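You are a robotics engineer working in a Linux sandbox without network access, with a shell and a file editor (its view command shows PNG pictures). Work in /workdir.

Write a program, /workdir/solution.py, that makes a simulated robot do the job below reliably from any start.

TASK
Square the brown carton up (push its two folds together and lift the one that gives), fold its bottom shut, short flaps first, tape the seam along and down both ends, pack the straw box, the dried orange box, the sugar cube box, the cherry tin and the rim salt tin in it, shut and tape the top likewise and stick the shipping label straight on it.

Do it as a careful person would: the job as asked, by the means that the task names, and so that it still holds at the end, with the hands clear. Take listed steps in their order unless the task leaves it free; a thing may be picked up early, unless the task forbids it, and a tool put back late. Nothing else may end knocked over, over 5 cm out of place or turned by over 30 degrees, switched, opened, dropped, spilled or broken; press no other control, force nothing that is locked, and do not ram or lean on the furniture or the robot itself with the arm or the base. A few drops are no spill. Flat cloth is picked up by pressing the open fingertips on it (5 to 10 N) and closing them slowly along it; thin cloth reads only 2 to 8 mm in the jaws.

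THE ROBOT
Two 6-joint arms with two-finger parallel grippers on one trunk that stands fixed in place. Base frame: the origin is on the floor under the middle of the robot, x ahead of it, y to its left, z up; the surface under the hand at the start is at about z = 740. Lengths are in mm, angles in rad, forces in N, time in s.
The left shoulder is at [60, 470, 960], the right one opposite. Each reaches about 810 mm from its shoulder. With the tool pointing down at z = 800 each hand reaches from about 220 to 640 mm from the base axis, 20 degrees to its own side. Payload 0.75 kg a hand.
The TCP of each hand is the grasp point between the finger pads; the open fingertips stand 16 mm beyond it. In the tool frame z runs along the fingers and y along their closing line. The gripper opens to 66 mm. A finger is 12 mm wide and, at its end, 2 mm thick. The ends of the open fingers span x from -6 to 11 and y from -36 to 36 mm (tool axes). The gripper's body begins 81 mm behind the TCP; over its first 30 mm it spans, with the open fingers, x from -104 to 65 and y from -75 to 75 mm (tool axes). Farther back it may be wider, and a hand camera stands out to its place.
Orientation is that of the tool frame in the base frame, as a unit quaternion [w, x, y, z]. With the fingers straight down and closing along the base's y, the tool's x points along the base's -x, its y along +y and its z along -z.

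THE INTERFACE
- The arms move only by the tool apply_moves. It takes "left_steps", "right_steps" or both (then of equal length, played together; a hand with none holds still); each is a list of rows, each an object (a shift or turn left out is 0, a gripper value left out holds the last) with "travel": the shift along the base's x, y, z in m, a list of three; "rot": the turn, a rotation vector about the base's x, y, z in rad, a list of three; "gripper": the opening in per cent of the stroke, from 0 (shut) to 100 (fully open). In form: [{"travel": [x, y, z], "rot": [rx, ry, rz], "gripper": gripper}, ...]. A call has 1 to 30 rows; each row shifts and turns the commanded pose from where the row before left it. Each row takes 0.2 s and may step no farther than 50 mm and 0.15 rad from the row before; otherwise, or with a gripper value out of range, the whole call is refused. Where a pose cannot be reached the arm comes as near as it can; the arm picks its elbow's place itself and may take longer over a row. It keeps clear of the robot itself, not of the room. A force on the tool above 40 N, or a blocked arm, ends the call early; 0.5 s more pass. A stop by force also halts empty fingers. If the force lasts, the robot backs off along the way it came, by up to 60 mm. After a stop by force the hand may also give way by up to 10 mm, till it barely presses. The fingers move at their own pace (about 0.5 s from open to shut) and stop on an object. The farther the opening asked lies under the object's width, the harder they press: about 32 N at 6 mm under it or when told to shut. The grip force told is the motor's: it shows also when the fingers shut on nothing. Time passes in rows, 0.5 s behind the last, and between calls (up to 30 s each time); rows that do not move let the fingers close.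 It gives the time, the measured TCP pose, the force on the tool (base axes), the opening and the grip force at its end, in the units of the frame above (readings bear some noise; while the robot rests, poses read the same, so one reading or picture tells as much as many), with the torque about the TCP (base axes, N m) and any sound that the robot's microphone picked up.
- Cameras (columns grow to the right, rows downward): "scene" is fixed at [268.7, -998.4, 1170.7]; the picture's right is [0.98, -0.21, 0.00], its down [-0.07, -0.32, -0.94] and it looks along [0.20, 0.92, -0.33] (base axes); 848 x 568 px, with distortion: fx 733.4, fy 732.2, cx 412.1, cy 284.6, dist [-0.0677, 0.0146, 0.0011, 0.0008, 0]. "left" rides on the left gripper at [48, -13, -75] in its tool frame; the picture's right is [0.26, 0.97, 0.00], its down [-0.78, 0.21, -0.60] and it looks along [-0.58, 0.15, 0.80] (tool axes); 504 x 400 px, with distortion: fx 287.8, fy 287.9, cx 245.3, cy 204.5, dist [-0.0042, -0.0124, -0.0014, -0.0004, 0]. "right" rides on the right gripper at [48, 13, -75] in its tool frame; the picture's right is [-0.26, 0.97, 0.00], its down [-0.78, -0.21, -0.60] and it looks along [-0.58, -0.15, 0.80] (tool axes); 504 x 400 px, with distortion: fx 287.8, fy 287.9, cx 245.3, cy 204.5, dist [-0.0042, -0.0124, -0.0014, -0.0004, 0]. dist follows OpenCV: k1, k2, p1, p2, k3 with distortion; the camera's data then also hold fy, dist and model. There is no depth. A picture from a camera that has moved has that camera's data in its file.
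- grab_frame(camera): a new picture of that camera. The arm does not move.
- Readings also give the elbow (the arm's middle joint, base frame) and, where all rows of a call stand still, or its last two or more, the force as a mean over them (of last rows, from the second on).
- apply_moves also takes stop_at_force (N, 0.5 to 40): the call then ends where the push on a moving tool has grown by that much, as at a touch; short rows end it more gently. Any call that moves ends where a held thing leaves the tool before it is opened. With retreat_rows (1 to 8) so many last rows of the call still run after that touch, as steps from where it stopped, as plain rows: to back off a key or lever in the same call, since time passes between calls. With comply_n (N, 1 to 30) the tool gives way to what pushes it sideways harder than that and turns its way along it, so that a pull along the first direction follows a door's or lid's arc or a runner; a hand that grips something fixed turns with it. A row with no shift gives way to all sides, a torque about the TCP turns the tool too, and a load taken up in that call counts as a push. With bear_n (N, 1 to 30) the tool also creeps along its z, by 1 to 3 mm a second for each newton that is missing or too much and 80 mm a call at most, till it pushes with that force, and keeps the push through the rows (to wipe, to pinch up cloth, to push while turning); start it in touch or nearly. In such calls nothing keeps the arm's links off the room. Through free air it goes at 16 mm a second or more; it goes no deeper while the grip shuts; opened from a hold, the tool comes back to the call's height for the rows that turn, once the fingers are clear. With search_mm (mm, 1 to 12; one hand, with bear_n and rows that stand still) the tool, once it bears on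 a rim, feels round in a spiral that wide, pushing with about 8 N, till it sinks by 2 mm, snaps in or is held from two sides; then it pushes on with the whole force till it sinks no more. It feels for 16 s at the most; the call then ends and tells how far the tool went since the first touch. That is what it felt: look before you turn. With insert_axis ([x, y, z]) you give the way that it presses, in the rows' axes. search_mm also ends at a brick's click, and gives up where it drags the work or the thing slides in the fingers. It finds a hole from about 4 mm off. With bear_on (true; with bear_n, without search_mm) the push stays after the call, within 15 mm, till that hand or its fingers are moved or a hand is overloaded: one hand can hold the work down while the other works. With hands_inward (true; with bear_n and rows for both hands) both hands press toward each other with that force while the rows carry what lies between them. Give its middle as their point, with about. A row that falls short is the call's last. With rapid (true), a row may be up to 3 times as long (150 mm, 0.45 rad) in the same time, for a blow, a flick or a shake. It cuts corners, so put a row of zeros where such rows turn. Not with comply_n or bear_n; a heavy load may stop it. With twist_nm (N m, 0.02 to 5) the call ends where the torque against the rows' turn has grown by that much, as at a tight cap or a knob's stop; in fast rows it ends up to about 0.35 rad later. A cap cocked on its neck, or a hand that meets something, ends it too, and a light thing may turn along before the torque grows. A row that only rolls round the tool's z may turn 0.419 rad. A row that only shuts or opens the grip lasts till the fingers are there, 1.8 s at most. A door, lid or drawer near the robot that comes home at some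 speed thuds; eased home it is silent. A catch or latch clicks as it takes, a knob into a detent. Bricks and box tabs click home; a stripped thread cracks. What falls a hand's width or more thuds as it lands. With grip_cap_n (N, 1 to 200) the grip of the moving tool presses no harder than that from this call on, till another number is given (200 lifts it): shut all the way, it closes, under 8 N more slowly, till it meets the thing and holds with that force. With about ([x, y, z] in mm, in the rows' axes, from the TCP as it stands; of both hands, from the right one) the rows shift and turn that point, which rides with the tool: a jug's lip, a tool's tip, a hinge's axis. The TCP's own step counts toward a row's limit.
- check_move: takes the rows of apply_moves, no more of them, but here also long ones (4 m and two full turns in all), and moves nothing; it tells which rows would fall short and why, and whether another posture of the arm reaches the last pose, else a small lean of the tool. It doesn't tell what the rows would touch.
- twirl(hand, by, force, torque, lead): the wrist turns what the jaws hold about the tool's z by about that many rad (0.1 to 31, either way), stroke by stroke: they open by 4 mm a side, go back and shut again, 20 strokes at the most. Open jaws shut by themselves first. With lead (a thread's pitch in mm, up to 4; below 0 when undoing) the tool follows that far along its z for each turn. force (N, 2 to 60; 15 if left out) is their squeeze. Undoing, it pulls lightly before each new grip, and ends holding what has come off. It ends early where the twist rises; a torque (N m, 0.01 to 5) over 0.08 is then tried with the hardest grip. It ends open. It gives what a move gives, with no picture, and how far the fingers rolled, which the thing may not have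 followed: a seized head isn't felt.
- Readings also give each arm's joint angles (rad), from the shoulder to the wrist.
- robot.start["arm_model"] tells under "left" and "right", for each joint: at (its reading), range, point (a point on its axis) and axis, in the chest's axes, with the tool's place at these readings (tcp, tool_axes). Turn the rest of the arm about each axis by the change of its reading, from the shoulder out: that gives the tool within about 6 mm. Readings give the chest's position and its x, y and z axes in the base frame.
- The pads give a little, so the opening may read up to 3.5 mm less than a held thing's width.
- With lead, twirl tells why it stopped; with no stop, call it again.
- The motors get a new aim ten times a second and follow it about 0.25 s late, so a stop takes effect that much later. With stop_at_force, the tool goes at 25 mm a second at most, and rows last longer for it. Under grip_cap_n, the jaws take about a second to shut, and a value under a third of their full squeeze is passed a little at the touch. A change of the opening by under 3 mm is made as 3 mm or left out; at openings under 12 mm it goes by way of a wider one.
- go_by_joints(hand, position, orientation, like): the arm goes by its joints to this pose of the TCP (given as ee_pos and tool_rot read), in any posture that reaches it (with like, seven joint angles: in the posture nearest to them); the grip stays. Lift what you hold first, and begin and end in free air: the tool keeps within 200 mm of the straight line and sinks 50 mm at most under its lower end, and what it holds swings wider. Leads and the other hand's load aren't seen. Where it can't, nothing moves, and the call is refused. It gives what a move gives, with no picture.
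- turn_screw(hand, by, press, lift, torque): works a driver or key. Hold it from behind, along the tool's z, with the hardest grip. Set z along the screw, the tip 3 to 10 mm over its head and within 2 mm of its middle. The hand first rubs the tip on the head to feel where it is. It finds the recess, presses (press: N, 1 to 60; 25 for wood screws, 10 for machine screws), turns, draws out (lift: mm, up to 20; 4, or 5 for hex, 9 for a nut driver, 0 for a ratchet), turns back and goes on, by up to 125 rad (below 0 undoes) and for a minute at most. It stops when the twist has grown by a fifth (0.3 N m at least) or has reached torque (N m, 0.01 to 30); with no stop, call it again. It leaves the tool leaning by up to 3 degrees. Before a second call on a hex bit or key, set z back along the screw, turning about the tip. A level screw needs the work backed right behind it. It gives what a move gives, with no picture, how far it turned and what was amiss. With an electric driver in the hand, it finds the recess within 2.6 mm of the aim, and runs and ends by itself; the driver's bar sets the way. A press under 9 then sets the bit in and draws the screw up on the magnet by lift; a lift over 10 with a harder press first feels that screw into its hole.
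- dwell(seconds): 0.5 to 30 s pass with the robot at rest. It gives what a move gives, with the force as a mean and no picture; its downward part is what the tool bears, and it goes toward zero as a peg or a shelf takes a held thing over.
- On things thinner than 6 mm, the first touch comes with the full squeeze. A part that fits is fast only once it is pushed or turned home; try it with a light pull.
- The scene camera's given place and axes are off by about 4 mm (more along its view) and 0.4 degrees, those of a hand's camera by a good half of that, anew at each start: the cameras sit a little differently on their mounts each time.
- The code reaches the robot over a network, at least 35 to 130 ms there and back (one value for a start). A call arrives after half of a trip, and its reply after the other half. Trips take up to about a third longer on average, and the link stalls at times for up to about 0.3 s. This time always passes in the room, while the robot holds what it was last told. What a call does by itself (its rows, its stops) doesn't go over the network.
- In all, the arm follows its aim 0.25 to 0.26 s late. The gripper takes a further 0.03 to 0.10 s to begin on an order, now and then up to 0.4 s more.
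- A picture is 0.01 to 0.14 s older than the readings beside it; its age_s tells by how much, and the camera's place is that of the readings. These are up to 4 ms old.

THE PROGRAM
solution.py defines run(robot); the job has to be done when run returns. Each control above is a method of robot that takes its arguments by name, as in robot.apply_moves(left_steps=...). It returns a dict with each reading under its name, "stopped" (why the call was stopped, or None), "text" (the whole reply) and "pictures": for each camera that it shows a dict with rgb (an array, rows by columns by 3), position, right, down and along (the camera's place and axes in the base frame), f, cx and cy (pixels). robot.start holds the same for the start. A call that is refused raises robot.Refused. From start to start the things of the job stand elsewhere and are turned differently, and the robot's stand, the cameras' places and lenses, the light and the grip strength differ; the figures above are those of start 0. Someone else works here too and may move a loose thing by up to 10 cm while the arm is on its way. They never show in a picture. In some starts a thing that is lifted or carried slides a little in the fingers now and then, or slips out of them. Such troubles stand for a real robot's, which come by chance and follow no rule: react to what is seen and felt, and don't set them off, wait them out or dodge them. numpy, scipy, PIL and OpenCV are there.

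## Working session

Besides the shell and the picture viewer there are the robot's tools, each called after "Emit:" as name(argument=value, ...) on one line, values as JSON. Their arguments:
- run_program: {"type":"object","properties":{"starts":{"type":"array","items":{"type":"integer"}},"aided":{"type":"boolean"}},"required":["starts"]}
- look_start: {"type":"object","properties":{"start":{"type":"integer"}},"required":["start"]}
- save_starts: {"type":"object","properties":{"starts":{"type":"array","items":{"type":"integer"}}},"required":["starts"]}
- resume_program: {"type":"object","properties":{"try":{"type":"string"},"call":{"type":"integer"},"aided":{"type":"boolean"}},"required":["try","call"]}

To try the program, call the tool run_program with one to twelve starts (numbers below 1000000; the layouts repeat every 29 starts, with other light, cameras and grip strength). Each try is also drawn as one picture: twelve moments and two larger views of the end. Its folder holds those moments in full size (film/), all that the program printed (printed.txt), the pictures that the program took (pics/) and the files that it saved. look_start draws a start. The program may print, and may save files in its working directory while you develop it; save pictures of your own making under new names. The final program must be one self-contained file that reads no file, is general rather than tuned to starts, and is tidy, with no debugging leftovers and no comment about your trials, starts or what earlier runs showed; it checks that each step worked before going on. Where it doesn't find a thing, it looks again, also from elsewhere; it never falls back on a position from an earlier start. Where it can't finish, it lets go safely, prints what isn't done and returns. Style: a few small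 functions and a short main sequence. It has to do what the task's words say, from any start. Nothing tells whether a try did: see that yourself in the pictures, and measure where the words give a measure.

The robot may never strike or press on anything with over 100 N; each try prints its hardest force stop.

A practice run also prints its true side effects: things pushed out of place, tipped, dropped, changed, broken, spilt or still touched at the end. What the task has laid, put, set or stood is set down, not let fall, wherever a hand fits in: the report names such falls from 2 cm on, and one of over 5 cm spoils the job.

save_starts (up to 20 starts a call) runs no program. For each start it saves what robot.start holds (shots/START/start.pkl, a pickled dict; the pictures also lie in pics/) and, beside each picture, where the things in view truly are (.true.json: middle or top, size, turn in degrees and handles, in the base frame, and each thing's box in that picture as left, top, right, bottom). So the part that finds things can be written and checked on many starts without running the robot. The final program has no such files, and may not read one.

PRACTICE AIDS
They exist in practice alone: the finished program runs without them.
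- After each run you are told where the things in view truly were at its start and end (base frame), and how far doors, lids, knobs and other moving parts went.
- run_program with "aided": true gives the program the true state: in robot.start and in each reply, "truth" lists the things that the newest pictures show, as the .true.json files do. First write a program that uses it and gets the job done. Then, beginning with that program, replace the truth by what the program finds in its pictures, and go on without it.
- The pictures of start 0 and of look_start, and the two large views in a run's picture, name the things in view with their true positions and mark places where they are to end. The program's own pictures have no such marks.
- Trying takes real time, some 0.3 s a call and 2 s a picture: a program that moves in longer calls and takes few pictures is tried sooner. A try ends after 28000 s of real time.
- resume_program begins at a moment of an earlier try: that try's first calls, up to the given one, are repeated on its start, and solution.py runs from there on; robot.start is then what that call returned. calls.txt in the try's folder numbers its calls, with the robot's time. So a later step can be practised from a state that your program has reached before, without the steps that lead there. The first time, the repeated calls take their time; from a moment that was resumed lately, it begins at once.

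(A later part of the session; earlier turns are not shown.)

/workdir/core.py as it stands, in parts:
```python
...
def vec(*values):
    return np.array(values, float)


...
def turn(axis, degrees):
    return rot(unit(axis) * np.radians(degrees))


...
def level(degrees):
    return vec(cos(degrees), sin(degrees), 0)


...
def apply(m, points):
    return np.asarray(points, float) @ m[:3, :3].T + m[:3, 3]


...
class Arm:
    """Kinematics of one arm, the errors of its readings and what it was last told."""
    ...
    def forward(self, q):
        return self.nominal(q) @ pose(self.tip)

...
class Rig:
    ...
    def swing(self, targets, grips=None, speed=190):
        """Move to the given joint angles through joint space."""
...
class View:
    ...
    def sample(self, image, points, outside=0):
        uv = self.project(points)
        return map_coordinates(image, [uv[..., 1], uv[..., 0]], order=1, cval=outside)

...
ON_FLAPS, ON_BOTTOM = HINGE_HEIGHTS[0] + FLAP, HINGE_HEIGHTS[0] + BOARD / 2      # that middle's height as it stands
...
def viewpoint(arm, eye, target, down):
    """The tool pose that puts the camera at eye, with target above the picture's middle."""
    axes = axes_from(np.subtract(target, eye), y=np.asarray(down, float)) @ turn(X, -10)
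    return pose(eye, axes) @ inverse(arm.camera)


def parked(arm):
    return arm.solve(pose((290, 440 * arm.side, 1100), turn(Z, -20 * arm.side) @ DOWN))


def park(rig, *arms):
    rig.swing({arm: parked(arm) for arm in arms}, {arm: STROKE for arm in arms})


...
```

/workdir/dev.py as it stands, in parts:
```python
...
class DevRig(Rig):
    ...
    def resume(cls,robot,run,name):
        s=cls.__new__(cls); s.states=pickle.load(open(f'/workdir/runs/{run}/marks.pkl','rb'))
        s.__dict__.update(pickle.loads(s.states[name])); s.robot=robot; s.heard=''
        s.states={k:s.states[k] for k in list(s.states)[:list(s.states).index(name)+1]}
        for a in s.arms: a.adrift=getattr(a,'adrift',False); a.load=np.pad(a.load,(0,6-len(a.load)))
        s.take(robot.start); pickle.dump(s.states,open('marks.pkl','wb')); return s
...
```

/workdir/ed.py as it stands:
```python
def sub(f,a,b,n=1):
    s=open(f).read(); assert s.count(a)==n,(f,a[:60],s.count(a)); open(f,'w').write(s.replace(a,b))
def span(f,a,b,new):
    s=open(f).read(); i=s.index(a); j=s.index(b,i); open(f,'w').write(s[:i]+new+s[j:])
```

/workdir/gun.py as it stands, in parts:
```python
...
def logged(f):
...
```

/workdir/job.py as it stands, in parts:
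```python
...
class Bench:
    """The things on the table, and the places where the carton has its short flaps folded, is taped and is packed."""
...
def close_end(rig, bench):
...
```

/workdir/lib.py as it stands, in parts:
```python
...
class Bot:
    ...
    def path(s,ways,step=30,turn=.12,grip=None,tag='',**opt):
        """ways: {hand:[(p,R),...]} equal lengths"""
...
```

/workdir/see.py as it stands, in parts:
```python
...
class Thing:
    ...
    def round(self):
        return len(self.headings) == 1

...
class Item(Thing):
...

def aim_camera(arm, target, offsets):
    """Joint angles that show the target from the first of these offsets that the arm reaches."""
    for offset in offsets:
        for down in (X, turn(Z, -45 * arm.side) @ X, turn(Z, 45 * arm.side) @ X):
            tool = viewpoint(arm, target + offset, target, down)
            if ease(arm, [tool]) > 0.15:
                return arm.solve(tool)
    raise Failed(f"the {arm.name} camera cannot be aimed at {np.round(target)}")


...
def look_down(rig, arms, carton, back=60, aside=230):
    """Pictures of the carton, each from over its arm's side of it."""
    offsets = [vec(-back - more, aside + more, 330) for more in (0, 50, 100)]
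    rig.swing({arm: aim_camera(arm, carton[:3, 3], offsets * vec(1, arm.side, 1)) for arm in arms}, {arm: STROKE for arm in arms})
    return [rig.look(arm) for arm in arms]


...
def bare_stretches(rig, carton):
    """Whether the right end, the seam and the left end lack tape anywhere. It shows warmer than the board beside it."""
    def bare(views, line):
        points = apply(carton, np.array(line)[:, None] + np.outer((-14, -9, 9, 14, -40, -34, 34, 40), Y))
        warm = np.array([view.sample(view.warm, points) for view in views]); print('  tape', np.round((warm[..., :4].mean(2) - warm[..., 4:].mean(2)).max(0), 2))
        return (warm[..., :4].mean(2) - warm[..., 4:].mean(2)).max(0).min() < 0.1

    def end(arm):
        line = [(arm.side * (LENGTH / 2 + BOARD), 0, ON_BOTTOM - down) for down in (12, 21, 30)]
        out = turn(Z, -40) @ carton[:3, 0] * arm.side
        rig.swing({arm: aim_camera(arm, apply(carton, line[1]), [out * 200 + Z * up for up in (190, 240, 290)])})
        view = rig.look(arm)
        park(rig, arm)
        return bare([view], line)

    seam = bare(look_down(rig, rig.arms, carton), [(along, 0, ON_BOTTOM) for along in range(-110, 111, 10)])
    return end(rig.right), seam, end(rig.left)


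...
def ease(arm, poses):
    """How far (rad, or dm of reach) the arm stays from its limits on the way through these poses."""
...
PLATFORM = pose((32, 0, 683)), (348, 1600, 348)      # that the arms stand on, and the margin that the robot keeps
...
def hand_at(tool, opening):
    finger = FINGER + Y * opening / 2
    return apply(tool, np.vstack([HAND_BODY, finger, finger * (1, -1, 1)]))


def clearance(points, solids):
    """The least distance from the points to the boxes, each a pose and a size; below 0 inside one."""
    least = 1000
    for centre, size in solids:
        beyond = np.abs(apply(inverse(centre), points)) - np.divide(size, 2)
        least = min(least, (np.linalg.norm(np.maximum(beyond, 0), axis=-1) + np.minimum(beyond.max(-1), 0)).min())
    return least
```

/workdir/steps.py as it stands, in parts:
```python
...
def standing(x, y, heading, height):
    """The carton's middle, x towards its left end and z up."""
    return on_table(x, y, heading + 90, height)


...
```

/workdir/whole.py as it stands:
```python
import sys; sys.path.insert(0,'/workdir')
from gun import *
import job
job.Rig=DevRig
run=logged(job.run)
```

Emit:
resume_program(try="104_start102", call=702, aided=true)

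```text
start 102: the program ran to its end; ended at 1205 s after 0 calls; force stops 0; side effects: none; picture: runs/105_start102/film.png
truly, at the start (base frame, mm): brown carton middle [475.0, 35.0, 742.0], turned -90.0 degrees; straw box middle [349.0, 298.0, 753.0], turned 59.0 degrees; brown carton inside top [430.0, 35.0, 828.0], turned -90.0 degrees; dried orange box middle [481.0, 279.0, 757.0], turned -100.0 degrees; sugar cube box middle [612.0, 260.0, 755.0], turned -36.0 degrees; cherry tin middle [444.0, 461.0, 760.0], turned -102.0 degrees; rim salt tin middle [615.0, 423.0, 754.0], turned 101.0 degrees; shipping label middle [565.0, -505.0, 815.0], turned -90.0 degrees; brown carton front bottom flap middle [381.0, 35.0, 742.0], turned to 0.0 degrees (shut 90.0, open 0.0); brown carton back bottom flap middle [381.0, -135.0, 752.0], turned to 0.0 degrees (shut 90.0, open 0.0); brown carton left bottom flap middle [385.0, 70.0, 749.0], turned to 0.0 degrees (shut 90.0, open 0.0); brown carton right bottom flap middle [385.0, -170.0, 745.0], turned to -0.0 degrees (shut 90.0, open 0.0); brown carton back wall middle [475.0, -135.0, 752.0], turned to 178.0 degrees (shut 90.0, open 0.0); brown carton left wall middle [475.0, 70.0, 749.0], turned to 2.0 degrees (shut 90.0, open 0.0); brown carton right wall middle [475.0, -170.0, 745.0], turned to 2.0 degrees (shut 90.0, open 0.0); brown carton front top flap middle [569.0, 35.0, 742.0], turned to 0.0 degrees (shut 90.0, open 0.0)
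truly, at the end (base frame, mm): brown carton middle [370.0, -150.0, 792.0], turned 148.0 degrees; straw box middle [466.0, -60.0, 760.0], turned 149.0 degrees; dried orange box middle [449.0, -142.0, 764.0], turned -34.0 degrees; sugar cube box middle [380.0, -103.0, 761.0], turned -31.0 degrees; cherry tin middle [314.0, -66.0, 767.0], turned -15.0 degrees; rim salt tin middle [379.0, -6.0, 761.0], turned -132.0 degrees; shipping label middle [565.0, -505.0, 815.0], turned -90.0 degrees; brown carton front top flap middle [393.0, -113.0, 843.0], turned to 90.1 degrees (shut 90.0, open 0.0); brown carton right top flap middle [347.0, -32.0, 839.0], turned to 90.0 degrees (shut 90.0, open 0.0); brown carton back top flap middle [433.0, -36.0, 843.0], turned to 90.3 degrees (shut 90.0, open 0.0); brown carton left top flap middle [479.0, -117.0, 839.0], turned to 90.0 degrees (shut 90.0, open 0.0); brown carton back wall middle [456.0, 1.0, 792.0], turned to 92.2 degrees (shut 90.0, open 0.0); brown carton right wall middle [309.0, -11.0, 792.0], turned to 87.8 degrees (shut 90.0, open 0.0); brown carton left wall middle [517.0, -138.0, 792.0], turned to 87.8 degrees (shut 90.0, open 0.0); brown carton front bottom flap middle [393.0, -113.0, 742.0], turned to 90.0 degrees (shut 90.0, open 0.0); red tape gun middle [517.0, -370.0, 769.0], turned -3.0 degrees
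truly, parts that move: brown carton front bottom flap turns from 90 (shut) to 0 (open) degrees: 0 at the start, -0.5 to 90.3 on the way, 90 at the end; brown carton back bottom flap turns from 90 (shut) to 0 (open) degrees: 0 at the start, 0 to 90.3 on the way, 90 at the end; brown carton left bottom flap turns from 90 (shut) to 0 (open) degrees: 0 at the start, 0 to 125.1 on the way, 89.7 at the end; brown carton right bottom flap turns from 90 (shut) to 0 (open) degrees: -0 at the start, -0 to 128.7 on the way, 89.7 at the end; brown carton back wall turns from 90 (shut) to 0 (open) degrees: 178 at the start, 45 to 178 on the way, 92.2 at the end; brown carton left wall turns from 90 (shut) to 0 (open) degrees: 2 at the start, 2 to 135 on the way, 87.8 at the end; brown carton right wall turns from 90 (shut) to 0 (open) degrees: 2 at the start, 2 to 135 on the way, 87.8 at the end; brown carton front top flap turns from 90 (shut) to 0 (open) degrees: 0 at the start, -1.1 to 90.3 on the way, 90.1 at the end
FAILED Traceback (most recent call last): []
```

```bash
cd /workdir && cat runs/105_start102/log.txt | tail -12; head -3 runs/104_start102/calls.txt
```

```text
         ~^^^^^^^
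  File "solution.py", line 12, in go
    job.close_end(rig,b)
    ~~~~~~~~~~~~~^^^^^^^
  File "/workdir/job.py", line 376, in close_end
    retry(rig, short_flaps); rig.mark('swivelled')
                             ~~~~~~~~^^^^^^^^^^^^^
  File "/workdir/dev.py", line 55, in mark
    s.states[name]=pickle.dumps(d); pickle.dump(s.states,open('marks.pkl','wb')); print(f'== mark {name} at call {s.n}')
                   ~~~~~~~~~~~~^^^
AttributeError: Can't get local object 'go.<locals>.<lambda>'

1 1.3 s go_by_joints
2 3.2 s go_by_joints
3 5.6 s apply_moves
```

```bash
cd /workdir && cat > solution.py <<'E'
import sys; sys.path.insert(0,'/workdir')
from gun import *
import job
def go(robot):
    rig=DevRig.resume(robot,RUN,'taped2'); b=rig.mem['bench']
    real=job.retry
    job.retry=lambda rig,step,tries=3: None if step.__name__=='short_flaps' else real(rig,lambda a: step(a+1),tries)
    job.Bench.plan_taping=lambda s,arm:None
    job.close_end(rig,b)
RUN='104_start102'
run=logged(go)
E
```

```text
(no output)
```

Emit:
resume_program(try="104_start102", call=702, aided=true)

```text
start 102: the program ran to its end; ended at 1244 s after 46 calls; force stops 0; side effects: none; picture: runs/106_start102/film.png
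truly, at the start (base frame, mm): brown carton middle [475.0, 35.0, 742.0], turned -90.0 degrees; straw box middle [349.0, 298.0, 753.0], turned 59.0 degrees; brown carton inside top [430.0, 35.0, 828.0], turned -90.0 degrees; dried orange box middle [481.0, 279.0, 757.0], turned -100.0 degrees; sugar cube box middle [612.0, 260.0, 755.0], turned -36.0 degrees; cherry tin middle [444.0, 461.0, 760.0], turned -102.0 degrees; rim salt tin middle [615.0, 423.0, 754.0], turned 101.0 degrees; shipping label middle [565.0, -505.0, 815.0], turned -90.0 degrees; brown carton front bottom flap middle [381.0, 35.0, 742.0], turned to 0.0 degrees (shut 90.0, open 0.0); brown carton back bottom flap middle [381.0, -135.0, 752.0], turned to 0.0 degrees (shut 90.0, open 0.0); brown carton left bottom flap middle [385.0, 70.0, 749.0], turned to 0.0 degrees (shut 90.0, open 0.0); brown carton right bottom flap middle [385.0, -170.0, 745.0], turned to -0.0 degrees (shut 90.0, open 0.0); brown carton back wall middle [475.0, -135.0, 752.0], turned to 178.0 degrees (shut 90.0, open 0.0); brown carton left wall middle [475.0, 70.0, 749.0], turned to 2.0 degrees (shut 90.0, open 0.0); brown carton right wall middle [475.0, -170.0, 745.0], turned to 2.0 degrees (shut 90.0, open 0.0); brown carton front top flap middle [569.0, 35.0, 742.0], turned to 0.0 degrees (shut 90.0, open 0.0)
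truly, at the end (base frame, mm): brown carton middle [370.0, -150.0, 792.0], turned 148.0 degrees; shipping label middle [565.0, -505.0, 815.0], turned -90.0 degrees; brown carton front top flap middle [393.0, -113.0, 843.0], turned to 90.1 degrees (shut 90.0, open 0.0); brown carton right top flap middle [347.0, -32.0, 839.0], turned to 90.0 degrees (shut 90.0, open 0.0); brown carton back top flap middle [433.0, -36.0, 843.0], turned to 90.3 degrees (shut 90.0, open 0.0); brown carton left top flap middle [479.0, -117.0, 839.0], turned to 90.0 degrees (shut 90.0, open 0.0); brown carton back wall middle [456.0, 1.0, 792.0], turned to 92.2 degrees (shut 90.0, open 0.0); brown carton right wall middle [309.0, -11.0, 792.0], turned to 87.8 degrees (shut 90.0, open 0.0); brown carton left wall middle [517.0, -138.0, 792.0], turned to 87.8 degrees (shut 90.0, open 0.0); brown carton right bottom flap middle [347.0, -32.0, 745.0], turned to 89.7 degrees (shut 90.0, open 0.0); brown carton front bottom flap middle [393.0, -113.0, 742.0], turned to 90.0 degrees (shut 90.0, open 0.0); red tape gun middle [517.0, -370.0, 769.0], turned -3.0 degrees; label feeder middle [591.0, -505.0, 777.0], turned -90.0 degrees
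truly, parts that move: brown carton front bottom flap turns from 90 (shut) to 0 (open) degrees: 0 at the start, 0 to 90 on the way, 90 at the end; brown carton back bottom flap turns from 90 (shut) to 0 (open) degrees: 0 at the start, 0 to 0 on the way, 0 at the end; brown carton left bottom flap turns from 90 (shut) to 0 (open) degrees: 0 at the start, 0 to 0 on the way, 0 at the end; brown carton right bottom flap turns from 90 (shut) to 0 (open) degrees: -0 at the start, -0 to 89.7 on the way, 89.7 at the end; brown carton back wall turns from 90 (shut) to 0 (open) degrees: 178 at the start, 92.2 to 178 on the way, 92.2 at the end; brown carton left wall turns from 90 (shut) to 0 (open) degrees: 2 at the start, 2 to 87.8 on the way, 87.8 at the end; brown carton right wall turns from 90 (shut) to 0 (open) degrees: 2 at the start, 2 to 87.8 on the way, 87.8 at the end; brown carton front top flap turns from 90 (shut) to 0 (open) degrees: 0 at the start, 0 to 90.1 on the way, 90.1 at the end
Trying again, as the right camera cannot be aimed at [ 520. -140.  825.].
Trying again, as the right camera cannot be aimed at [ 520. -141.  825.].
Trying again, as the right camera cannot be aimed at [ 520. -141.  825.].
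FAILED the right camera cannot be aimed at [ 520. -141.  825.] ['swivelled22 at call 702']
```

```bash
cd /workdir && cut -c1-170 runs/106_start102/log.txt
```

```text
== mark swivelled22 at call 702
#705 located [415.2 -74.9 792.8] 58.0 sq 87.7 [90 90 90 90] m 0.93 | #705  front [370.0, -150.0, 792.0] 148.0 90 in [416.0, -76.0, 748.0] 148.0 kT=90 fB=90 fT=90 lT=90 lw
  tape [ 0.82  0.8   0.8   0.8   0.78  0.24 -0.01 -0.01 -0.01 -0.   -0.01  0.38  0.75  0.74  0.73  0.71  0.68  0.63  0.58  0.57  0.53  0.31  0.  ]
Trying again, as the right camera cannot be aimed at [ 520. -140.  825.].
#718 located [415.2 -75.5 792.8] 57.9 sq 87.7 [90 90 90 90] m 0.96 | #718  =
  tape [ 0.83  0.81  0.8   0.8   0.78  0.26 -0.   -0.01 -0.   -0.01 -0.    0.35  0.77  0.75  0.73  0.69  0.68  0.65  0.61  0.57  0.54  0.34  0.01]
Trying again, as the right camera cannot be aimed at [ 520. -141.  825.].
#731 located [415.3 -75.3 792.8] 58.0 sq 87.8 [90 90 90 90] m 0.93 | #731  =
  tape [ 0.82  0.8   0.8   0.8   0.74  0.24 -0.01 -0.01 -0.01 -0.01 -0.01  0.37  0.76  0.75  0.72  0.72  0.68  0.63  0.61  0.56  0.53  0.35 -0.  ]
Trying again, as the right camera cannot be aimed at [ 520. -141.  825.].
#744 located [415.4 -75.1 792.8] 58.0 sq 87.8 [90 90 90 90] m 0.94 | #744  =
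  tape [ 0.8   0.8   0.8   0.81  0.8   0.23 -0.01 -0.   -0.01 -0.01 -0.01  0.39  0.78  0.76  0.75  0.7   0.69  0.62  0.59  0.57  0.53  0.33 -0.  ]
FAILED the right camera cannot be aimed at [ 520. -141.  825.]
```

```bash
cd /workdir && cat > t56.py <<'E'
from steps import *
R,L=Arm('right',-1),Arm('left',1)
places=[standing(x,y,h,z) for x in (365,410,450) for y in (-75,0) for h in (58,70) for z in (ON_FLAPS,ON_BOTTOM)]
for arm in R,L:
  res=[]
  for az in (-20,-30,-40,-50,-60,-70):
    for d,up in (140,170),(170,170),(200,170),(200,220),(240,190),(160,220):
      for dn in (-90,-45,0,45,90,135):
        e=[]
        for C in places:
            t=apply(C,(arm.side*123.6,0,ON_BOTTOM-21)); out=turn(Z,az)@C[:3,0]*arm.side
            e.append(ease(arm,[viewpoint(arm,t+out*d+Z*up,t,turn(Z,-dn*arm.side)@X)]))
        e=np.array(e); res.append(((e>0.15).mean(),np.degrees(np.arcsin(d*cos(az)/np.hypot(d,up))),az,d,up,dn,e.min()))
  res.sort(key=lambda r:(-round(r[0],2),-r[1]))
  print(arm.name); [print(np.round(r,2)) for r in res[:14]]
E
python3 t56.py; grep -h "^taping" runs/104_*/log.txt runs/097_*/log.txt | sort | uniq -c | sed 's/np.float64//' | cut -c1-70
```

```text
right
[  1.    23.08 -60.   240.   190.   -90.     0.4 ]
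[  1.    22.39 -60.   200.   170.   -90.     0.37]
[  1.    20.7  -60.   170.   170.   -90.     0.38]
[  1.    20.7  -60.   170.   170.   135.     0.31]
[  1.    19.65 -60.   200.   220.   -90.     0.3 ]
[  1.    18.53 -60.   140.   170.   -90.     0.37]
[  1.    17.1  -60.   160.   220.   -90.     0.23]
[  1.    15.55 -70.   240.   190.   -90.     0.52]
[  1.    15.11 -70.   200.   170.   -90.     0.48]
[  1.    14.   -70.   170.   170.   -90.     0.48]
[  1.   14.  -70.  170.  170.  135.    0.2]
[  1.    13.3  -70.   200.   220.   -90.     0.59]
[  1.    13.3  -70.   200.   220.   135.     0.41]
[  1.    12.56 -70.   140.   170.   -90.     0.47]
left
[  1.    47.46 -20.   240.   190.     0.     0.25]
[  1.    47.46 -20.   240.   190.    45.     0.62]
[  1.    47.46 -20.   240.   190.    90.     0.68]
[  1.    47.46 -20.   240.   190.   135.     0.64]
[  1.    45.72 -20.   200.   170.     0.     0.22]
[  1.    45.72 -20.   200.   170.    45.     0.58]
[  1.    45.72 -20.   200.   170.    90.     0.67]
[  1.    45.72 -20.   200.   170.   135.     0.72]
[ 1.000e+00  4.277e+01 -3.000e+01  2.400e+02  1.900e+02  0.000e+00
  2.000e-01]
[  1.    42.77 -30.   240.   190.    45.     0.58]
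[  1.    42.77 -30.   240.   190.    90.     0.54]
[  1.    42.77 -30.   240.   190.   135.     0.52]
[  1.    41.64 -20.   170.   170.     0.     0.33]
[  1.    41.64 -20.   170.   170.    45.     0.66]
      1 taping ((375.0), 0, 69) 0.24621056804086283
      2 taping ((375.0), 0, 69) 0.25
      2 taping ((375.0), 10, 69) 0.24433764464810565
      2 taping ((390.0), -10, 66) 0.25
      2 taping ((390.0), -20, 63) 0.25
      2 taping ((390.0), -40, 60) 0.25
      1 taping ((390.0), -50, 60) 0.25
      1 taping ((390.0), 0, 66) 0.25
      1 taping ((410.0), -20, 63) 0.25
      1 taping ((410.0), -30, 66) 0.25
      3 taping ((410.0), -50, 66) 0.25
      2 taping ((410.0), -60, 60) 0.25
     32 taping ((410.0), -70, 60) 0.25
      3 taping ((410.0), -70, 69) 0.25
      3 taping ((414.0430711902614), -70, 60) 0.25
      3 taping ((417.60332290850494), -70, 60) 0.25
      3 taping ((421.33494224006193), -70, 60) 0.25
      3 taping ((424.65377898544796), -70, 60) 0.25
      2 taping ((426.05389994188283), 0, 63) 0.09394146480542873
```

```bash
cd /workdir && python3 - <<'E'
from ed import *
sub('see.py','def aim_camera(arm, target, offsets):','def aim_camera(arm, target, offsets, rolls=(0, -45, 45)):')
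sub('see.py','''        for down in (X, turn(Z, -45 * arm.side) @ X, turn(Z, 45 * arm.side) @ X):
            tool = viewpoint(arm, target + offset, target, down)
''','''        for roll in rolls:
            tool = viewpoint(arm, target + offset, target, level(roll * arm.side))
''')
sub('see.py','''        out = turn(Z, -40) @ carton[:3, 0] * arm.side
        rig.swing({arm: aim_camera(arm, apply(carton, line[1]), [out * 200 + Z * up for up in (190, 240, 290)])})
''','''        offsets = [turn(Z, -aslant) @ carton[:3, 0] * arm.side * 230 + Z * 200 for aslant in range(35, 76, 10)]
        rig.swing({arm: aim_camera(arm, apply(carton, line[1]), offsets, (0, 90))})
''')
E
cat > t56.py <<'E'
from steps import *
R,L=Arm('right',-1),Arm('left',1)
for x,y,h in (375,0,69),(410,-70,60),(450,-70,60),(426,20,63),(390,-40,56):
  for z in ON_FLAPS,ON_BOTTOM:
    C=standing(x,y,h,z)
    for arm in R,L:
        offsets = [turn(Z, -aslant) @ C[:3, 0] * arm.side * 230 + Z * 200 for aslant in range(35, 76, 10)]
        q=aim_camera(arm,apply(C,(arm.side*123.6,0,ON_BOTTOM-21)),offsets,(0,90))
        offs=[vec(-60 - more, 230 + more, 330) for more in (0, 50, 100)]
        q0=aim_camera(arm,C[:3,3],offs*vec(1,arm.side,1))
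        box=[(C,(248,178,2*ON_BOTTOM))]; 
        P=[hand_at(arm.forward(a+(b-a)*t),66) for a,b in((q0,q),(q,parked(arm))) for t in np.linspace(0,1,12)]
        print(arm.name,x,y,h,round(z),np.round(q,1),np.round(arm.forward(q)[:3,3]),'clear',round(clearance(np.vstack(P),box)),'low',round(np.vstack(P)[:,2].min()),'ymin',round(np.vstack(P)[:,1].min()),'plat',round(clearance(np.vstack(P),[PLATFORM])))
E
python3 t56.py
```

```text
right 375 0 69 137 [0.2 0.7 1.1 1.3 1.5 1.6] [ 553. -201. 1044.] clear 136 low 972 ymin -518 plat 236
left 375 0 69 137 [ 0.9 -0.5  2.3  0.6  0.9  0.3] [ 178.  182. 1053.] clear 147 low 1017 ymin 125 plat 160
right 375 0 69 53 [0.2 0.9 0.8 1.2 1.6 1.7] [ 578. -187.  960.] clear 146 low 896 ymin -518 plat 206
left 375 0 69 53 [ 0.9 -0.4  2.5  0.9  0.6 -0. ] [178. 182. 969.] clear 144 low 933 ymin 121 plat 76
right 410 -70 60 137 [-0.   0.8  0.9  1.2  1.7  1.7] [ 582. -287. 1044.] clear 142 low 973 ymin -518 plat 236
left 410 -70 60 137 [ 0.7 -0.2  2.1  0.8  1.   0. ] [ 244.  142. 1052.] clear 148 low 1015 ymin 71 plat 163
right 410 -70 60 53 [-0.   0.9  1.   1.2  1.6  1.4] [ 582. -287.  959.] clear 144 low 888 ymin -518 plat 230
left 410 -70 60 53 [ 0.7 -0.1  2.2  1.   0.8 -0.3] [244. 142. 968.] clear 145 low 931 ymin 70 plat 83
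right 450 -70 60 137 [-0.   0.8  0.9  1.3  1.7  1.5] [ 597. -296. 1043.] clear 134 low 968 ymin -522 plat 236
left 450 -70 60 137 [ 0.6 -0.1  1.9  0.8  1.1 -0. ] [ 284.  142. 1052.] clear 148 low 1015 ymin 68 plat 176
right 450 -70 60 53 [-0.   0.9  1.   1.3  1.6  1.3] [ 597. -296.  959.] clear 135 low 884 ymin -522 plat 236
left 450 -70 60 53 [ 0.6 -0.   2.1  1.   0.9 -0.3] [284. 142. 968.] clear 144 low 931 ymin 70 plat 107
right 426 20 63 137 [0.1 0.8 0.9 1.3 1.5 1.6] [ 584. -198. 1043.] clear 133 low 969 ymin -518 plat 236
left 426 20 63 137 [ 0.5 -0.4  2.2  0.8  1.2 -0.1] [ 250.  223. 1053.] clear 150 low 1016 ymin 163 plat 164
right 426 20 63 53 [0.1 0.9 1.  1.3 1.4 1.4] [ 584. -198.  959.] clear 134 low 885 ymin -518 plat 236
left 426 20 63 53 [ 0.5 -0.3  2.4  1.   1.  -0.4] [250. 223. 969.] clear 146 low 932 ymin 161 plat 86
right 390 -40 56 137 [0.  0.6 1.2 1.3 1.6 1.5] [ 548. -269. 1043.] clear 139 low 970 ymin -518 plat 236
left 390 -40 56 137 [ 0.6 -0.3  2.1  0.9  1.2 -0.1] [ 240.  183. 1052.] clear 150 low 1015 ymin 105 plat 161
right 390 -40 56 53 [0.  0.7 1.3 1.3 1.5 1.3] [ 548. -269.  959.] clear 141 low 886 ymin -518 plat 216
left 390 -40 56 53 [ 0.6 -0.2  2.3  1.   1.  -0.4] [240. 183. 968.] clear 147 low 931 ymin 105 plat 80
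```

```bash
cd /workdir && sed -i 's/for aslant in range(35, 76, 10)\]/for aslant in (50, 57, 64, 71)]/' see.py
```

```text
(no output)
```

Emit:
resume_program(try="104_start102", call=702, aided=true)

```text
start 102: the program ran to its end; ended at 1371 s after 102 calls; force stops 0; side effects: none; picture: runs/107_start102/film.png
truly, at the start (base frame, mm): brown carton middle [475.0, 35.0, 742.0], turned -90.0 degrees; straw box middle [349.0, 298.0, 753.0], turned 59.0 degrees; brown carton inside top [430.0, 35.0, 828.0], turned -90.0 degrees; dried orange box middle [481.0, 279.0, 757.0], turned -100.0 degrees; sugar cube box middle [612.0, 260.0, 755.0], turned -36.0 degrees; cherry tin middle [444.0, 461.0, 760.0], turned -102.0 degrees; rim salt tin middle [615.0, 423.0, 754.0], turned 101.0 degrees; shipping label middle [565.0, -505.0, 815.0], turned -90.0 degrees; brown carton front bottom flap middle [381.0, 35.0, 742.0], turned to 0.0 degrees (shut 90.0, open 0.0); brown carton back bottom flap middle [381.0, -135.0, 752.0], turned to 0.0 degrees (shut 90.0, open 0.0); brown carton left bottom flap middle [385.0, 70.0, 749.0], turned to 0.0 degrees (shut 90.0, open 0.0); brown carton right bottom flap middle [385.0, -170.0, 745.0], turned to -0.0 degrees (shut 90.0, open 0.0); brown carton back wall middle [475.0, -135.0, 752.0], turned to 178.0 degrees (shut 90.0, open 0.0); brown carton left wall middle [475.0, 70.0, 749.0], turned to 2.0 degrees (shut 90.0, open 0.0); brown carton right wall middle [475.0, -170.0, 745.0], turned to 2.0 degrees (shut 90.0, open 0.0); brown carton front top flap middle [569.0, 35.0, 742.0], turned to 0.0 degrees (shut 90.0, open 0.0)
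truly, at the end (base frame, mm): brown carton middle [370.0, -150.0, 792.0], turned 148.0 degrees; shipping label middle [565.0, -505.0, 815.0], turned -90.0 degrees; red tape gun middle [515.0, -370.0, 769.0], turned -3.0 degrees; brown carton front top flap middle [393.0, -113.0, 843.0], turned to 90.1 degrees (shut 90.0, open 0.0); grooved post middle [343.0, -765.0, 797.0], turned 0.0 degrees; label feeder middle [591.0, -505.0, 777.0], turned -90.0 degrees
truly, parts that move: brown carton front bottom flap turns from 90 (shut) to 0 (open) degrees: 0 at the start, 0 to 90 on the way, 90 at the end; brown carton back bottom flap turns from 90 (shut) to 0 (open) degrees: 0 at the start, 0 to 0 on the way, 0 at the end; brown carton left bottom flap turns from 90 (shut) to 0 (open) degrees: 0 at the start, 0 to 0 on the way, 0 at the end; brown carton right bottom flap turns from 90 (shut) to 0 (open) degrees: -0 at the start, -0 to -0 on the way, -0 at the end; brown carton back wall turns from 90 (shut) to 0 (open) degrees: 178 at the start, 92.2 to 178 on the way, 92.2 at the end; brown carton left wall turns from 90 (shut) to 0 (open) degrees: 2 at the start, 2 to 87.8 on the way, 87.8 at the end; brown carton right wall turns from 90 (shut) to 0 (open) degrees: 2 at the start, 2 to 87.8 on the way, 87.8 at the end; brown carton front top flap turns from 90 (shut) to 0 (open) degrees: 0 at the start, 0 to 90.3 on the way, 90.1 at the end
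 ['taped22 at call 804']
```

```bash
cd /workdir && cut -c1-150 runs/107_start102/log.txt; ls runs/107_start102 | grep png | tr '\n' ' '
```

```text
== mark swivelled22 at call 702
#705 located [415.2 -74.9 792.8] 58.0 sq 87.6 [90 90 90 90] m 0.93 | #705  front [370.0, -150.0, 792.0] 148.0 90 in [416.0, -76.0, 748.0] 148.0 kT=90 
  tape [ 0.81  0.8   0.79  0.8   0.78  0.23 -0.01 -0.01 -0.01 -0.   -0.01  0.38  0.75  0.74  0.73  0.72  0.68  0.63  0.58  0.57  0.53  0.32  0.  ]
  tape [0.2  0.15 0.15]
  tape [0.94 0.91 0.89]
#725 located [415.4 -75.8 792.8] 57.9 sq 87.9 [90 90 90 90] m 0.88 | #725  =
#727 tape g seen true [517.0, -370.0, 769.0] -3.0 tilt 0  est [ 518.9 -371.2   -2.7] score 0.84 m 0.96
#736 gripped gun [518.0, -370.0, 769.0] -3.0 0 740.0 grip at [-47.7 -16.7  -2.4] beta 12.0 w 22.8 F 11.5 e [ 1. -1. -0.] [-0.12  0.49 -2.67] 
#738 tight gun [547.0, -375.0, 835.0] -6.0 28 736.0 grip at [-52.3 -16.5  -4.7] beta 39.6 w 21.8 F 19.9 e [-1.  1. -2.] [-0.06  0.79 -2.76] 
#739 lifted gun [534.0, -373.0, 936.0] -6.0 59 790.0 grip at [-52.4 -17.7  -5.7] beta 44.6 w 21.8 F 20.1 e [-1.  0. -2.] [ 0.1   1.75 -2.87] 
#741 hanging gun [412.0, -429.0, 1027.0] 61.0 95 871.0 grip at [-51.2 -18.2  -3.2] beta 44.4 w 21.8 F 20.1 e [ 0. -2. -2.] [ 0.92  1.24 -1.54] 
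in hand (array([-52.66, -14.96,  -1.74,  -0.3 ,  42.43]), np.float64(0.5773195876288659))
== mark gun222 at call 742
#745 to [-152   55   11] beta 45 roller -153 49 across -6 psi 11 F 0 0 e [-0.  2.  4.] #745  =
#746 to [-148   55   11] beta 45 roller -148 53 across -6 psi 11 F -5 -4 e [1. 1. 0.] #746  =
#747 to [-148   55   11] beta 45 roller -146 53 across -5 psi 10 F -5 -5 e [1. 1. 0.] #747  =
#751 to [-136   55   11] beta 46 roller -140 61 across -7 psi 13 F -7 -8 e [ 4. -1. -7.] #751  =
#752 to [-136    9   15] beta 47 roller -140 15 across -14 psi 17 F -10 -4 e [ 6. -1. -7.] #752  =
#753 to [-102  -15   24] beta 49 roller -105 -13 across -22 psi 24 F -5 -4 e [-1. -2. -2.] #753  =
again (array([-55.68, -14.84,  -1.83,  -0.91,  49.56]), np.float64(0.4811320754716981))
#755 to [-102  -15   24] beta 50 roller -101 -19 across 3 psi 24 F 1 -7 e [0. 1. 1.] #755  =
  #756 >> ['heard: rip']
#756 to [-102  -12   24] beta 50 roller -100 -11 across 3 psi 24 F -0 9 e [ 2.  0. -4.] #756  =
  #757 >> ['heard: rip']
#757 to [-60 -12  26] beta 49 roller -62 -11 across 7 psi 26 F -2 3 e [-1.  1. -4.] #757  =
  #764 >> ['heard: rip, rip, rip, rip']
#764 to [118 -12  53] beta 50 roller 117 -12 across 6 psi 54 F -7 -0 e [ 2.  2. -5.] #764  =
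#765 to [148 -12  55] beta 51 roller 152 -14 across 1 psi 53 F -10 -5 e [1. 1. 3.] #765  =
#766 to [148 -12  55] beta 51 roller 152 -14 across 1 psi 53 F -9 -4 e [2. 1. 3.] #766  =
#767 to [148   9  55] beta 51 roller 152 9 across 1 psi 53 F 1 -1 e [1. 1. 1.] #767  =
  #771 >> ['heard: rip']
#771 to [136   9  55] beta 51 roller 135 11 across -1 psi 53 F 13 -5 e [-6. -1.  0.] #771  =
#772 to [136   9  55] beta 51 roller 135 11 across -1 psi 53 F 12 -5 e [-6. -1.  0.] #772  =
#773 to [148   9  55] beta 52 roller 154 11 across -3 psi 52 F -9 -5 e [ 0. -0.  2.] #773  =
#774 to [148  27  55] beta 51 roller 156 30 across -1 psi 51 F 1 -0 e [1. 1. 2.] #774  =
#776 to [136  27  55] beta 52 roller 135 34 across -0 psi 52 F 12 -7 e [-6. -0. -3.] #776  =
  #777 >> ['heard: snap, rip']
#777 to [136  60  55] beta 51 roller 134 63 across -1 psi 52 F 5 1 e [-8. -1.  1.] #777  =
  #778 >> ['heard: snap']
#778 to [156 -35  38] beta 51 roller 167 -28 across -2 psi 33 F 2 -9 e [ 0. -1. -3.] #778  =
rips True
#783 back gun [528.0, -371.0, 938.0] -7.0 65 785.0 grip at [-55.3 -17.3  -7. ] beta 51.1 w 22.1 F 20.2 e [-2. -1.  5.] [ 0.08  1.75 -2.93] 
#784 nose down gun [549.0, -371.0, 841.0] -3.0 32 736.0 grip at [-55.5 -17.   -5.7] beta 44.1 w 21.8 F 20.5 e [ 1. -1.  8.] [-0.05  0.79 -2.84] 
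#786 lying gun [515.0, -370.0, 769.0] -3.0 0 740.0 grip at [-50.3 -16.7  -0.4] beta 12.0 w 21.8 F 12.3 e [-2. -2. -0.] [-0.1   0.48 -2.75] 
#788 let go gun [515.0, -370.0, 769.0] -3.0 0 740.0 grip at [-49.3 -14.5 139.3] beta 11.6 w 45.9 F 0.1 e [-1. -0. -3.] [-0.04  0.9  -2.83] 
#790 tape g seen true [515.0, -370.0, 769.0] -3.0 tilt 0  est [ 516.3 -371.9   -2.8] score 0.84 m 0.97
#795 located [415.3 -75.4 792.8] 58.0 sq 87.8 [90 90 90 90] m 0.94 | #795  =
  tape [0.83 0.82 0.81 0.81 0.8  0.81 0.8  0.77 0.8  0.79 0.78 0.78 0.76 0.75 0.71 0.71 0.66 0.63 0.6  0.54 0.51 0.49 0.48]
  tape [0.16 0.17 0.16]
  tape [0.93 0.89 0.89]
== mark taped22 at call 804
DONE
film.png p_704_left.png p_705_right.png p_707_left.png p_708_right.png p_710_right.png p_713_left.png p_723_right.png p_725_right.png p_727_right.png p_742_right.png p_754_right.png p_790_right.png p_794_left.png p_795_right.png p_797_left.png p_798_right.png p_800_right.png p_803_left.png 
```

```bash
cd /workdir && python3 - <<'E'
import cv2,numpy as np
ims=[cv2.imread(f'runs/107_start102/{n}.png') for n in ('p_710_right','p_800_right','p_803_left')]
cv2.imwrite('v/m.png',cv2.resize(np.hstack(ims),None,fx=1.3,fy=1.3))
E
```

```text
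(no output)
```

View /workdir/v/m.png

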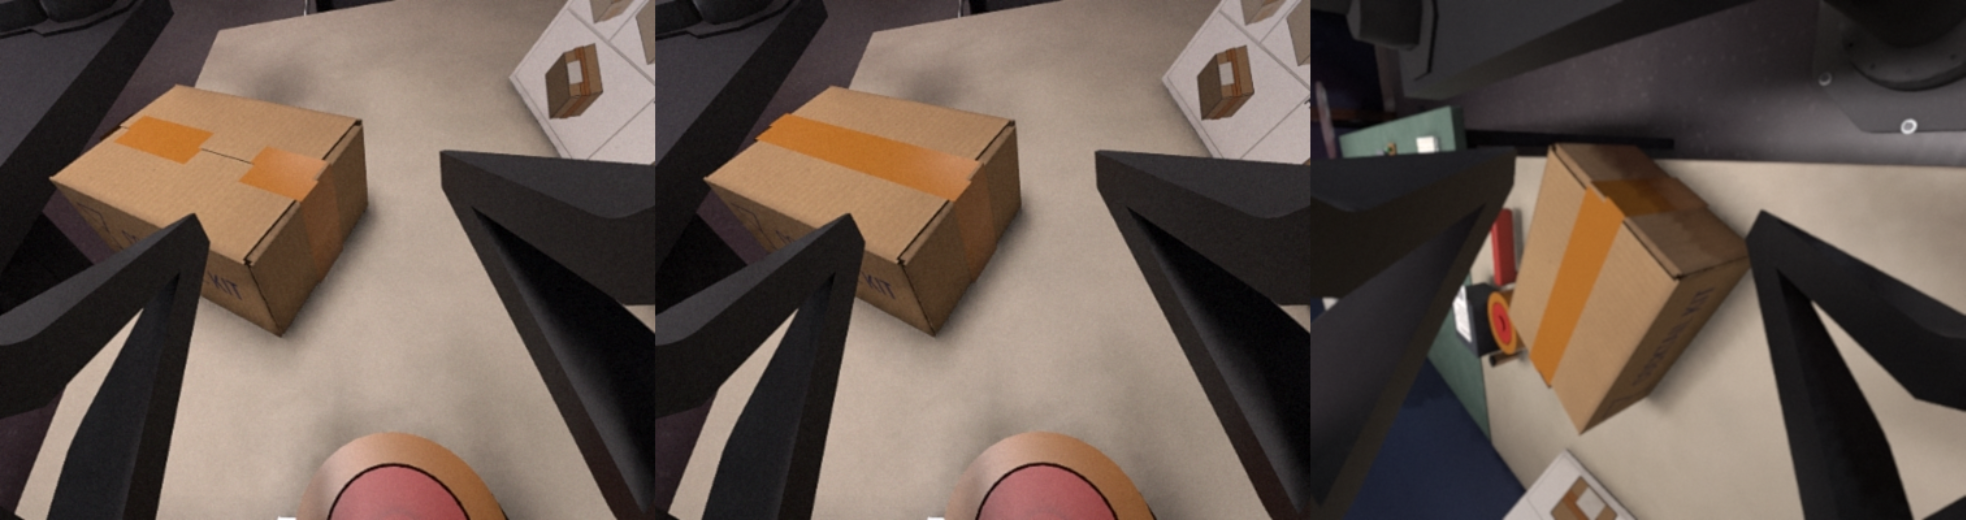

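```bash
cd /workdir && python3 - <<'E'
from ed import *
span('see.py','''    """Whether the right end, the seam''','    def end(arm):','''    """Whether the right end, the seam and the left end lack tape anywhere: there they look like the board beside them."""
    def bare(views, line):
        points = apply(carton, np.array(line)[:, None] + np.outer((-14, -9, 9, 14, -40, -34, 34, 40), Y))
        shades = np.array([[view.sample(image, points) for image in (view.warm, np.log(view.bright))] for view in views]); print('  tape', *np.round((shades[..., :4].mean(3) - shades[..., 4:].mean(3)).max(0), 2))
        return np.linalg.norm(shades[..., :4].mean(3) - shades[..., 4:].mean(3), axis=1).max(0).min() < 0.08

''')
E
cp whole.py solution.py; for f in core see steps job; do cp $f.py ${f}_108.py; done
OMP_NUM_THREADS=1 OPENBLAS_NUM_THREADS=1 python3 t15.py 0 19 2>&1 | grep -v l-box | tail; python3 -c "print([(s,s%29) for s in (106,107,109,110,111,113,115,122,125,128,129,133)])"
```

```text
Traceback (most recent call last):
  File "/workdir/t15.py", line 40, in <module>
    for b in mp.Pool(2).map(one,[int(a) for a in sys.argv[1:]] or range(29),1):
             ~~~~~~~~~~~~~~^^^^^^^^^^^^^^^^^^^^^^^^^^^^^^^^^^^^^^^^^^^^^^^^^^^
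AttributeError: 'NoneType' object has no attribute 'warm'
[(106, 19), (107, 20), (109, 22), (110, 23), (111, 24), (113, 26), (115, 28), (122, 6), (125, 9), (128, 12), (129, 13), (133, 17)]
```

```bash
cd /workdir && grep -n "shows_inside" t15.py fake.py
```

```text
t15.py:29:    job.label_at=lat; job.shows_inside=ins; job.persist=lambda n,step,rec:step(0)
```

```bash
cd /workdir && sed -n 1,45p t15.py | cut -c1-260
```

```text
from fake import *
import job,see
from job import *
def stub(g):
    def find(s,views,t=0): s.dbg=0,0,0; s.pose=on_table(*s.pose[:2,3],bearing(s.pose[:3,0]),s.floor); return True
    Thing.find=find
    Fake.look=lambda s,arm=None:None
    def item(s,it,tag,arm=None,grip=None):
        s.tag=it.name[:3]+'-'+tag
        if tag=='seen': s.O.pop(it.name,0); s.cur=it
        
    Fake.item=item; Fake.where=Fake.tp=lambda *a:0; Fake.lab=lambda s,t:setattr(s,'tag','lab-'+t); Fake.heard=property(lambda s:'rip'*9,lambda s,v:0); job.has_gun=lambda rig:True; Fake.dbg=0
    Fake.gun=lambda s,t:(setattr(s,'tag','gun-'+t),s.skip.update(('roll','handle','nose')) if t!='let go' else s.skip.clear())
    def mark(s,n): s.tag='after-'+n
    Fake.mark=mark
    Fake.width=lambda s,arm:22 if not hasattr(s,'cur') or s.cur.name=='tape gun' else s.cur.size[1]
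    def loc(rig,guess,upper=(0,0,0,0),arms=None,squares=(90,)):
        arms=arms or rig.arms; t=rig.tag; rig.tag='locate'
        for back,aside in((60,230),(130,120))[:3-len(arms)]:
            rig.swing({arm: aim_camera(arm, guess[:3, 3], [(-back - more, (aside + more) * arm.side, 330) for more in (0, 50, 100)]) for arm in arms})
        rig.tag='after-locate-'+t
        return guess,squares[0],upper
    import see
    def lat(rig,e,p,d):
        rig.swing({rig.left: aim_camera(rig.left, e[:3, 3], [(-130,110,230) + vec(-0.6, 1, 0) * more for more in (0, 40, 80)])}); return e
    def ins(rig,carton,item):
        target = apply(carton, (item.slot[0], 0, 0)); back = unit((rig.left.shoulder - target) * (1, 1, 0))
        rig.swing({rig.left: aim_camera(rig.left, target, [back * by + Z * 330 for by in range(40, 200, 30)])}); return True
    job.label_at=lat; job.shows_inside=ins; job.persist=lambda n,step,rec:step(0)
    import steps; job.locate=loc; steps.gun_in_hand=job.gun_in_hand=lambda rig:pose((-52,-16,-4),turn(Y,-47)@turn(X,180))
def whole(g):
    stub(g); b=Bench.__new__(Bench); b.items,b.gun,b.label,b.flat=things_of(g.i); b.plan(g); b.gun_home=b.gun.pose
    make_room(g,b); erect(g,b); close_end(g,b); turn_upright(g,b)
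    fill(g,b); close_end(g,b); g.O['box']=(b.carton,(247,177,105)); g.skip.add('label'); stick_label(g,b)
def one(i):
    import io,contextlib
    with contextlib.redirect_stdout(io.StringIO()): return check(whole,[i],6,True)
if __name__=='__main__':
    import multiprocessing as mp; B={}
    for b in mp.Pool(2).map(one,[int(a) for a in sys.argv[1:]] or range(29),1):
        for k,v in b.items(): B.setdefault(k,[]).extend(v)
    for k,v in B.items():
        if 'carton' not in k and 'handle/take' not in k and 'arms/fold_long' not in k: print('  ',k,' '.join(v[:12]),f'(+{len(v)-12})' if len(v)>12 else '')
```

```bash
cd /workdir && python3 - <<'E'
from ed import *
sub('t15.py',"    job.label_at=lat;","""    def bs(rig,carton):
        rig.tag='bare'; look_down(rig,rig.arms,carton)
        for arm in rig.right,rig.left:
            offsets = [turn(Z, -aslant) @ carton[:3, 0] * arm.side * 230 + Z * 200 for aslant in (50, 57, 64, 71)]
            rig.swing({arm: aim_camera(arm, apply(carton, (arm.side*123.6,0,ON_BOTTOM-21)), offsets, (0, 90))}); park(rig,arm)
        return 0,0,0
    job.bare_stretches=bs; job.label_at=lat;""")
E
OMP_NUM_THREADS=1 OPENBLAS_NUM_THREADS=1 python3 t15.py 2>&1 | grep -v l-box | cut -c1-200 | tail -20
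```

```text
   l-range/pick_up@che-left 0:6 
   l-jointstep/pick_up@dri-gripped 6:2 
   l-leaflet/pick_up@rim-seen 10:0 
   l-leaflet/pick_up@sug-gripped 11:-2 
   r-roll/reach_folds@after-locate-after-cleared 11:-21 
   r-roll/break_open@after-locate-after-cleared 11:-13 
   l-cherry tin/overbend@85 14:5 
   r-leaflet/pick_up@sug-seen 19:-2 
   r-handle/reach_folds@after-locate-after-cleared 21:-9 
   r-handle/break_open@after-locate-after-cleared 21:-7 
   l-leaflet/pick_up@sug-seen 22:4 27:2 
   l-reach/pick_up@che-left 26:5 
```

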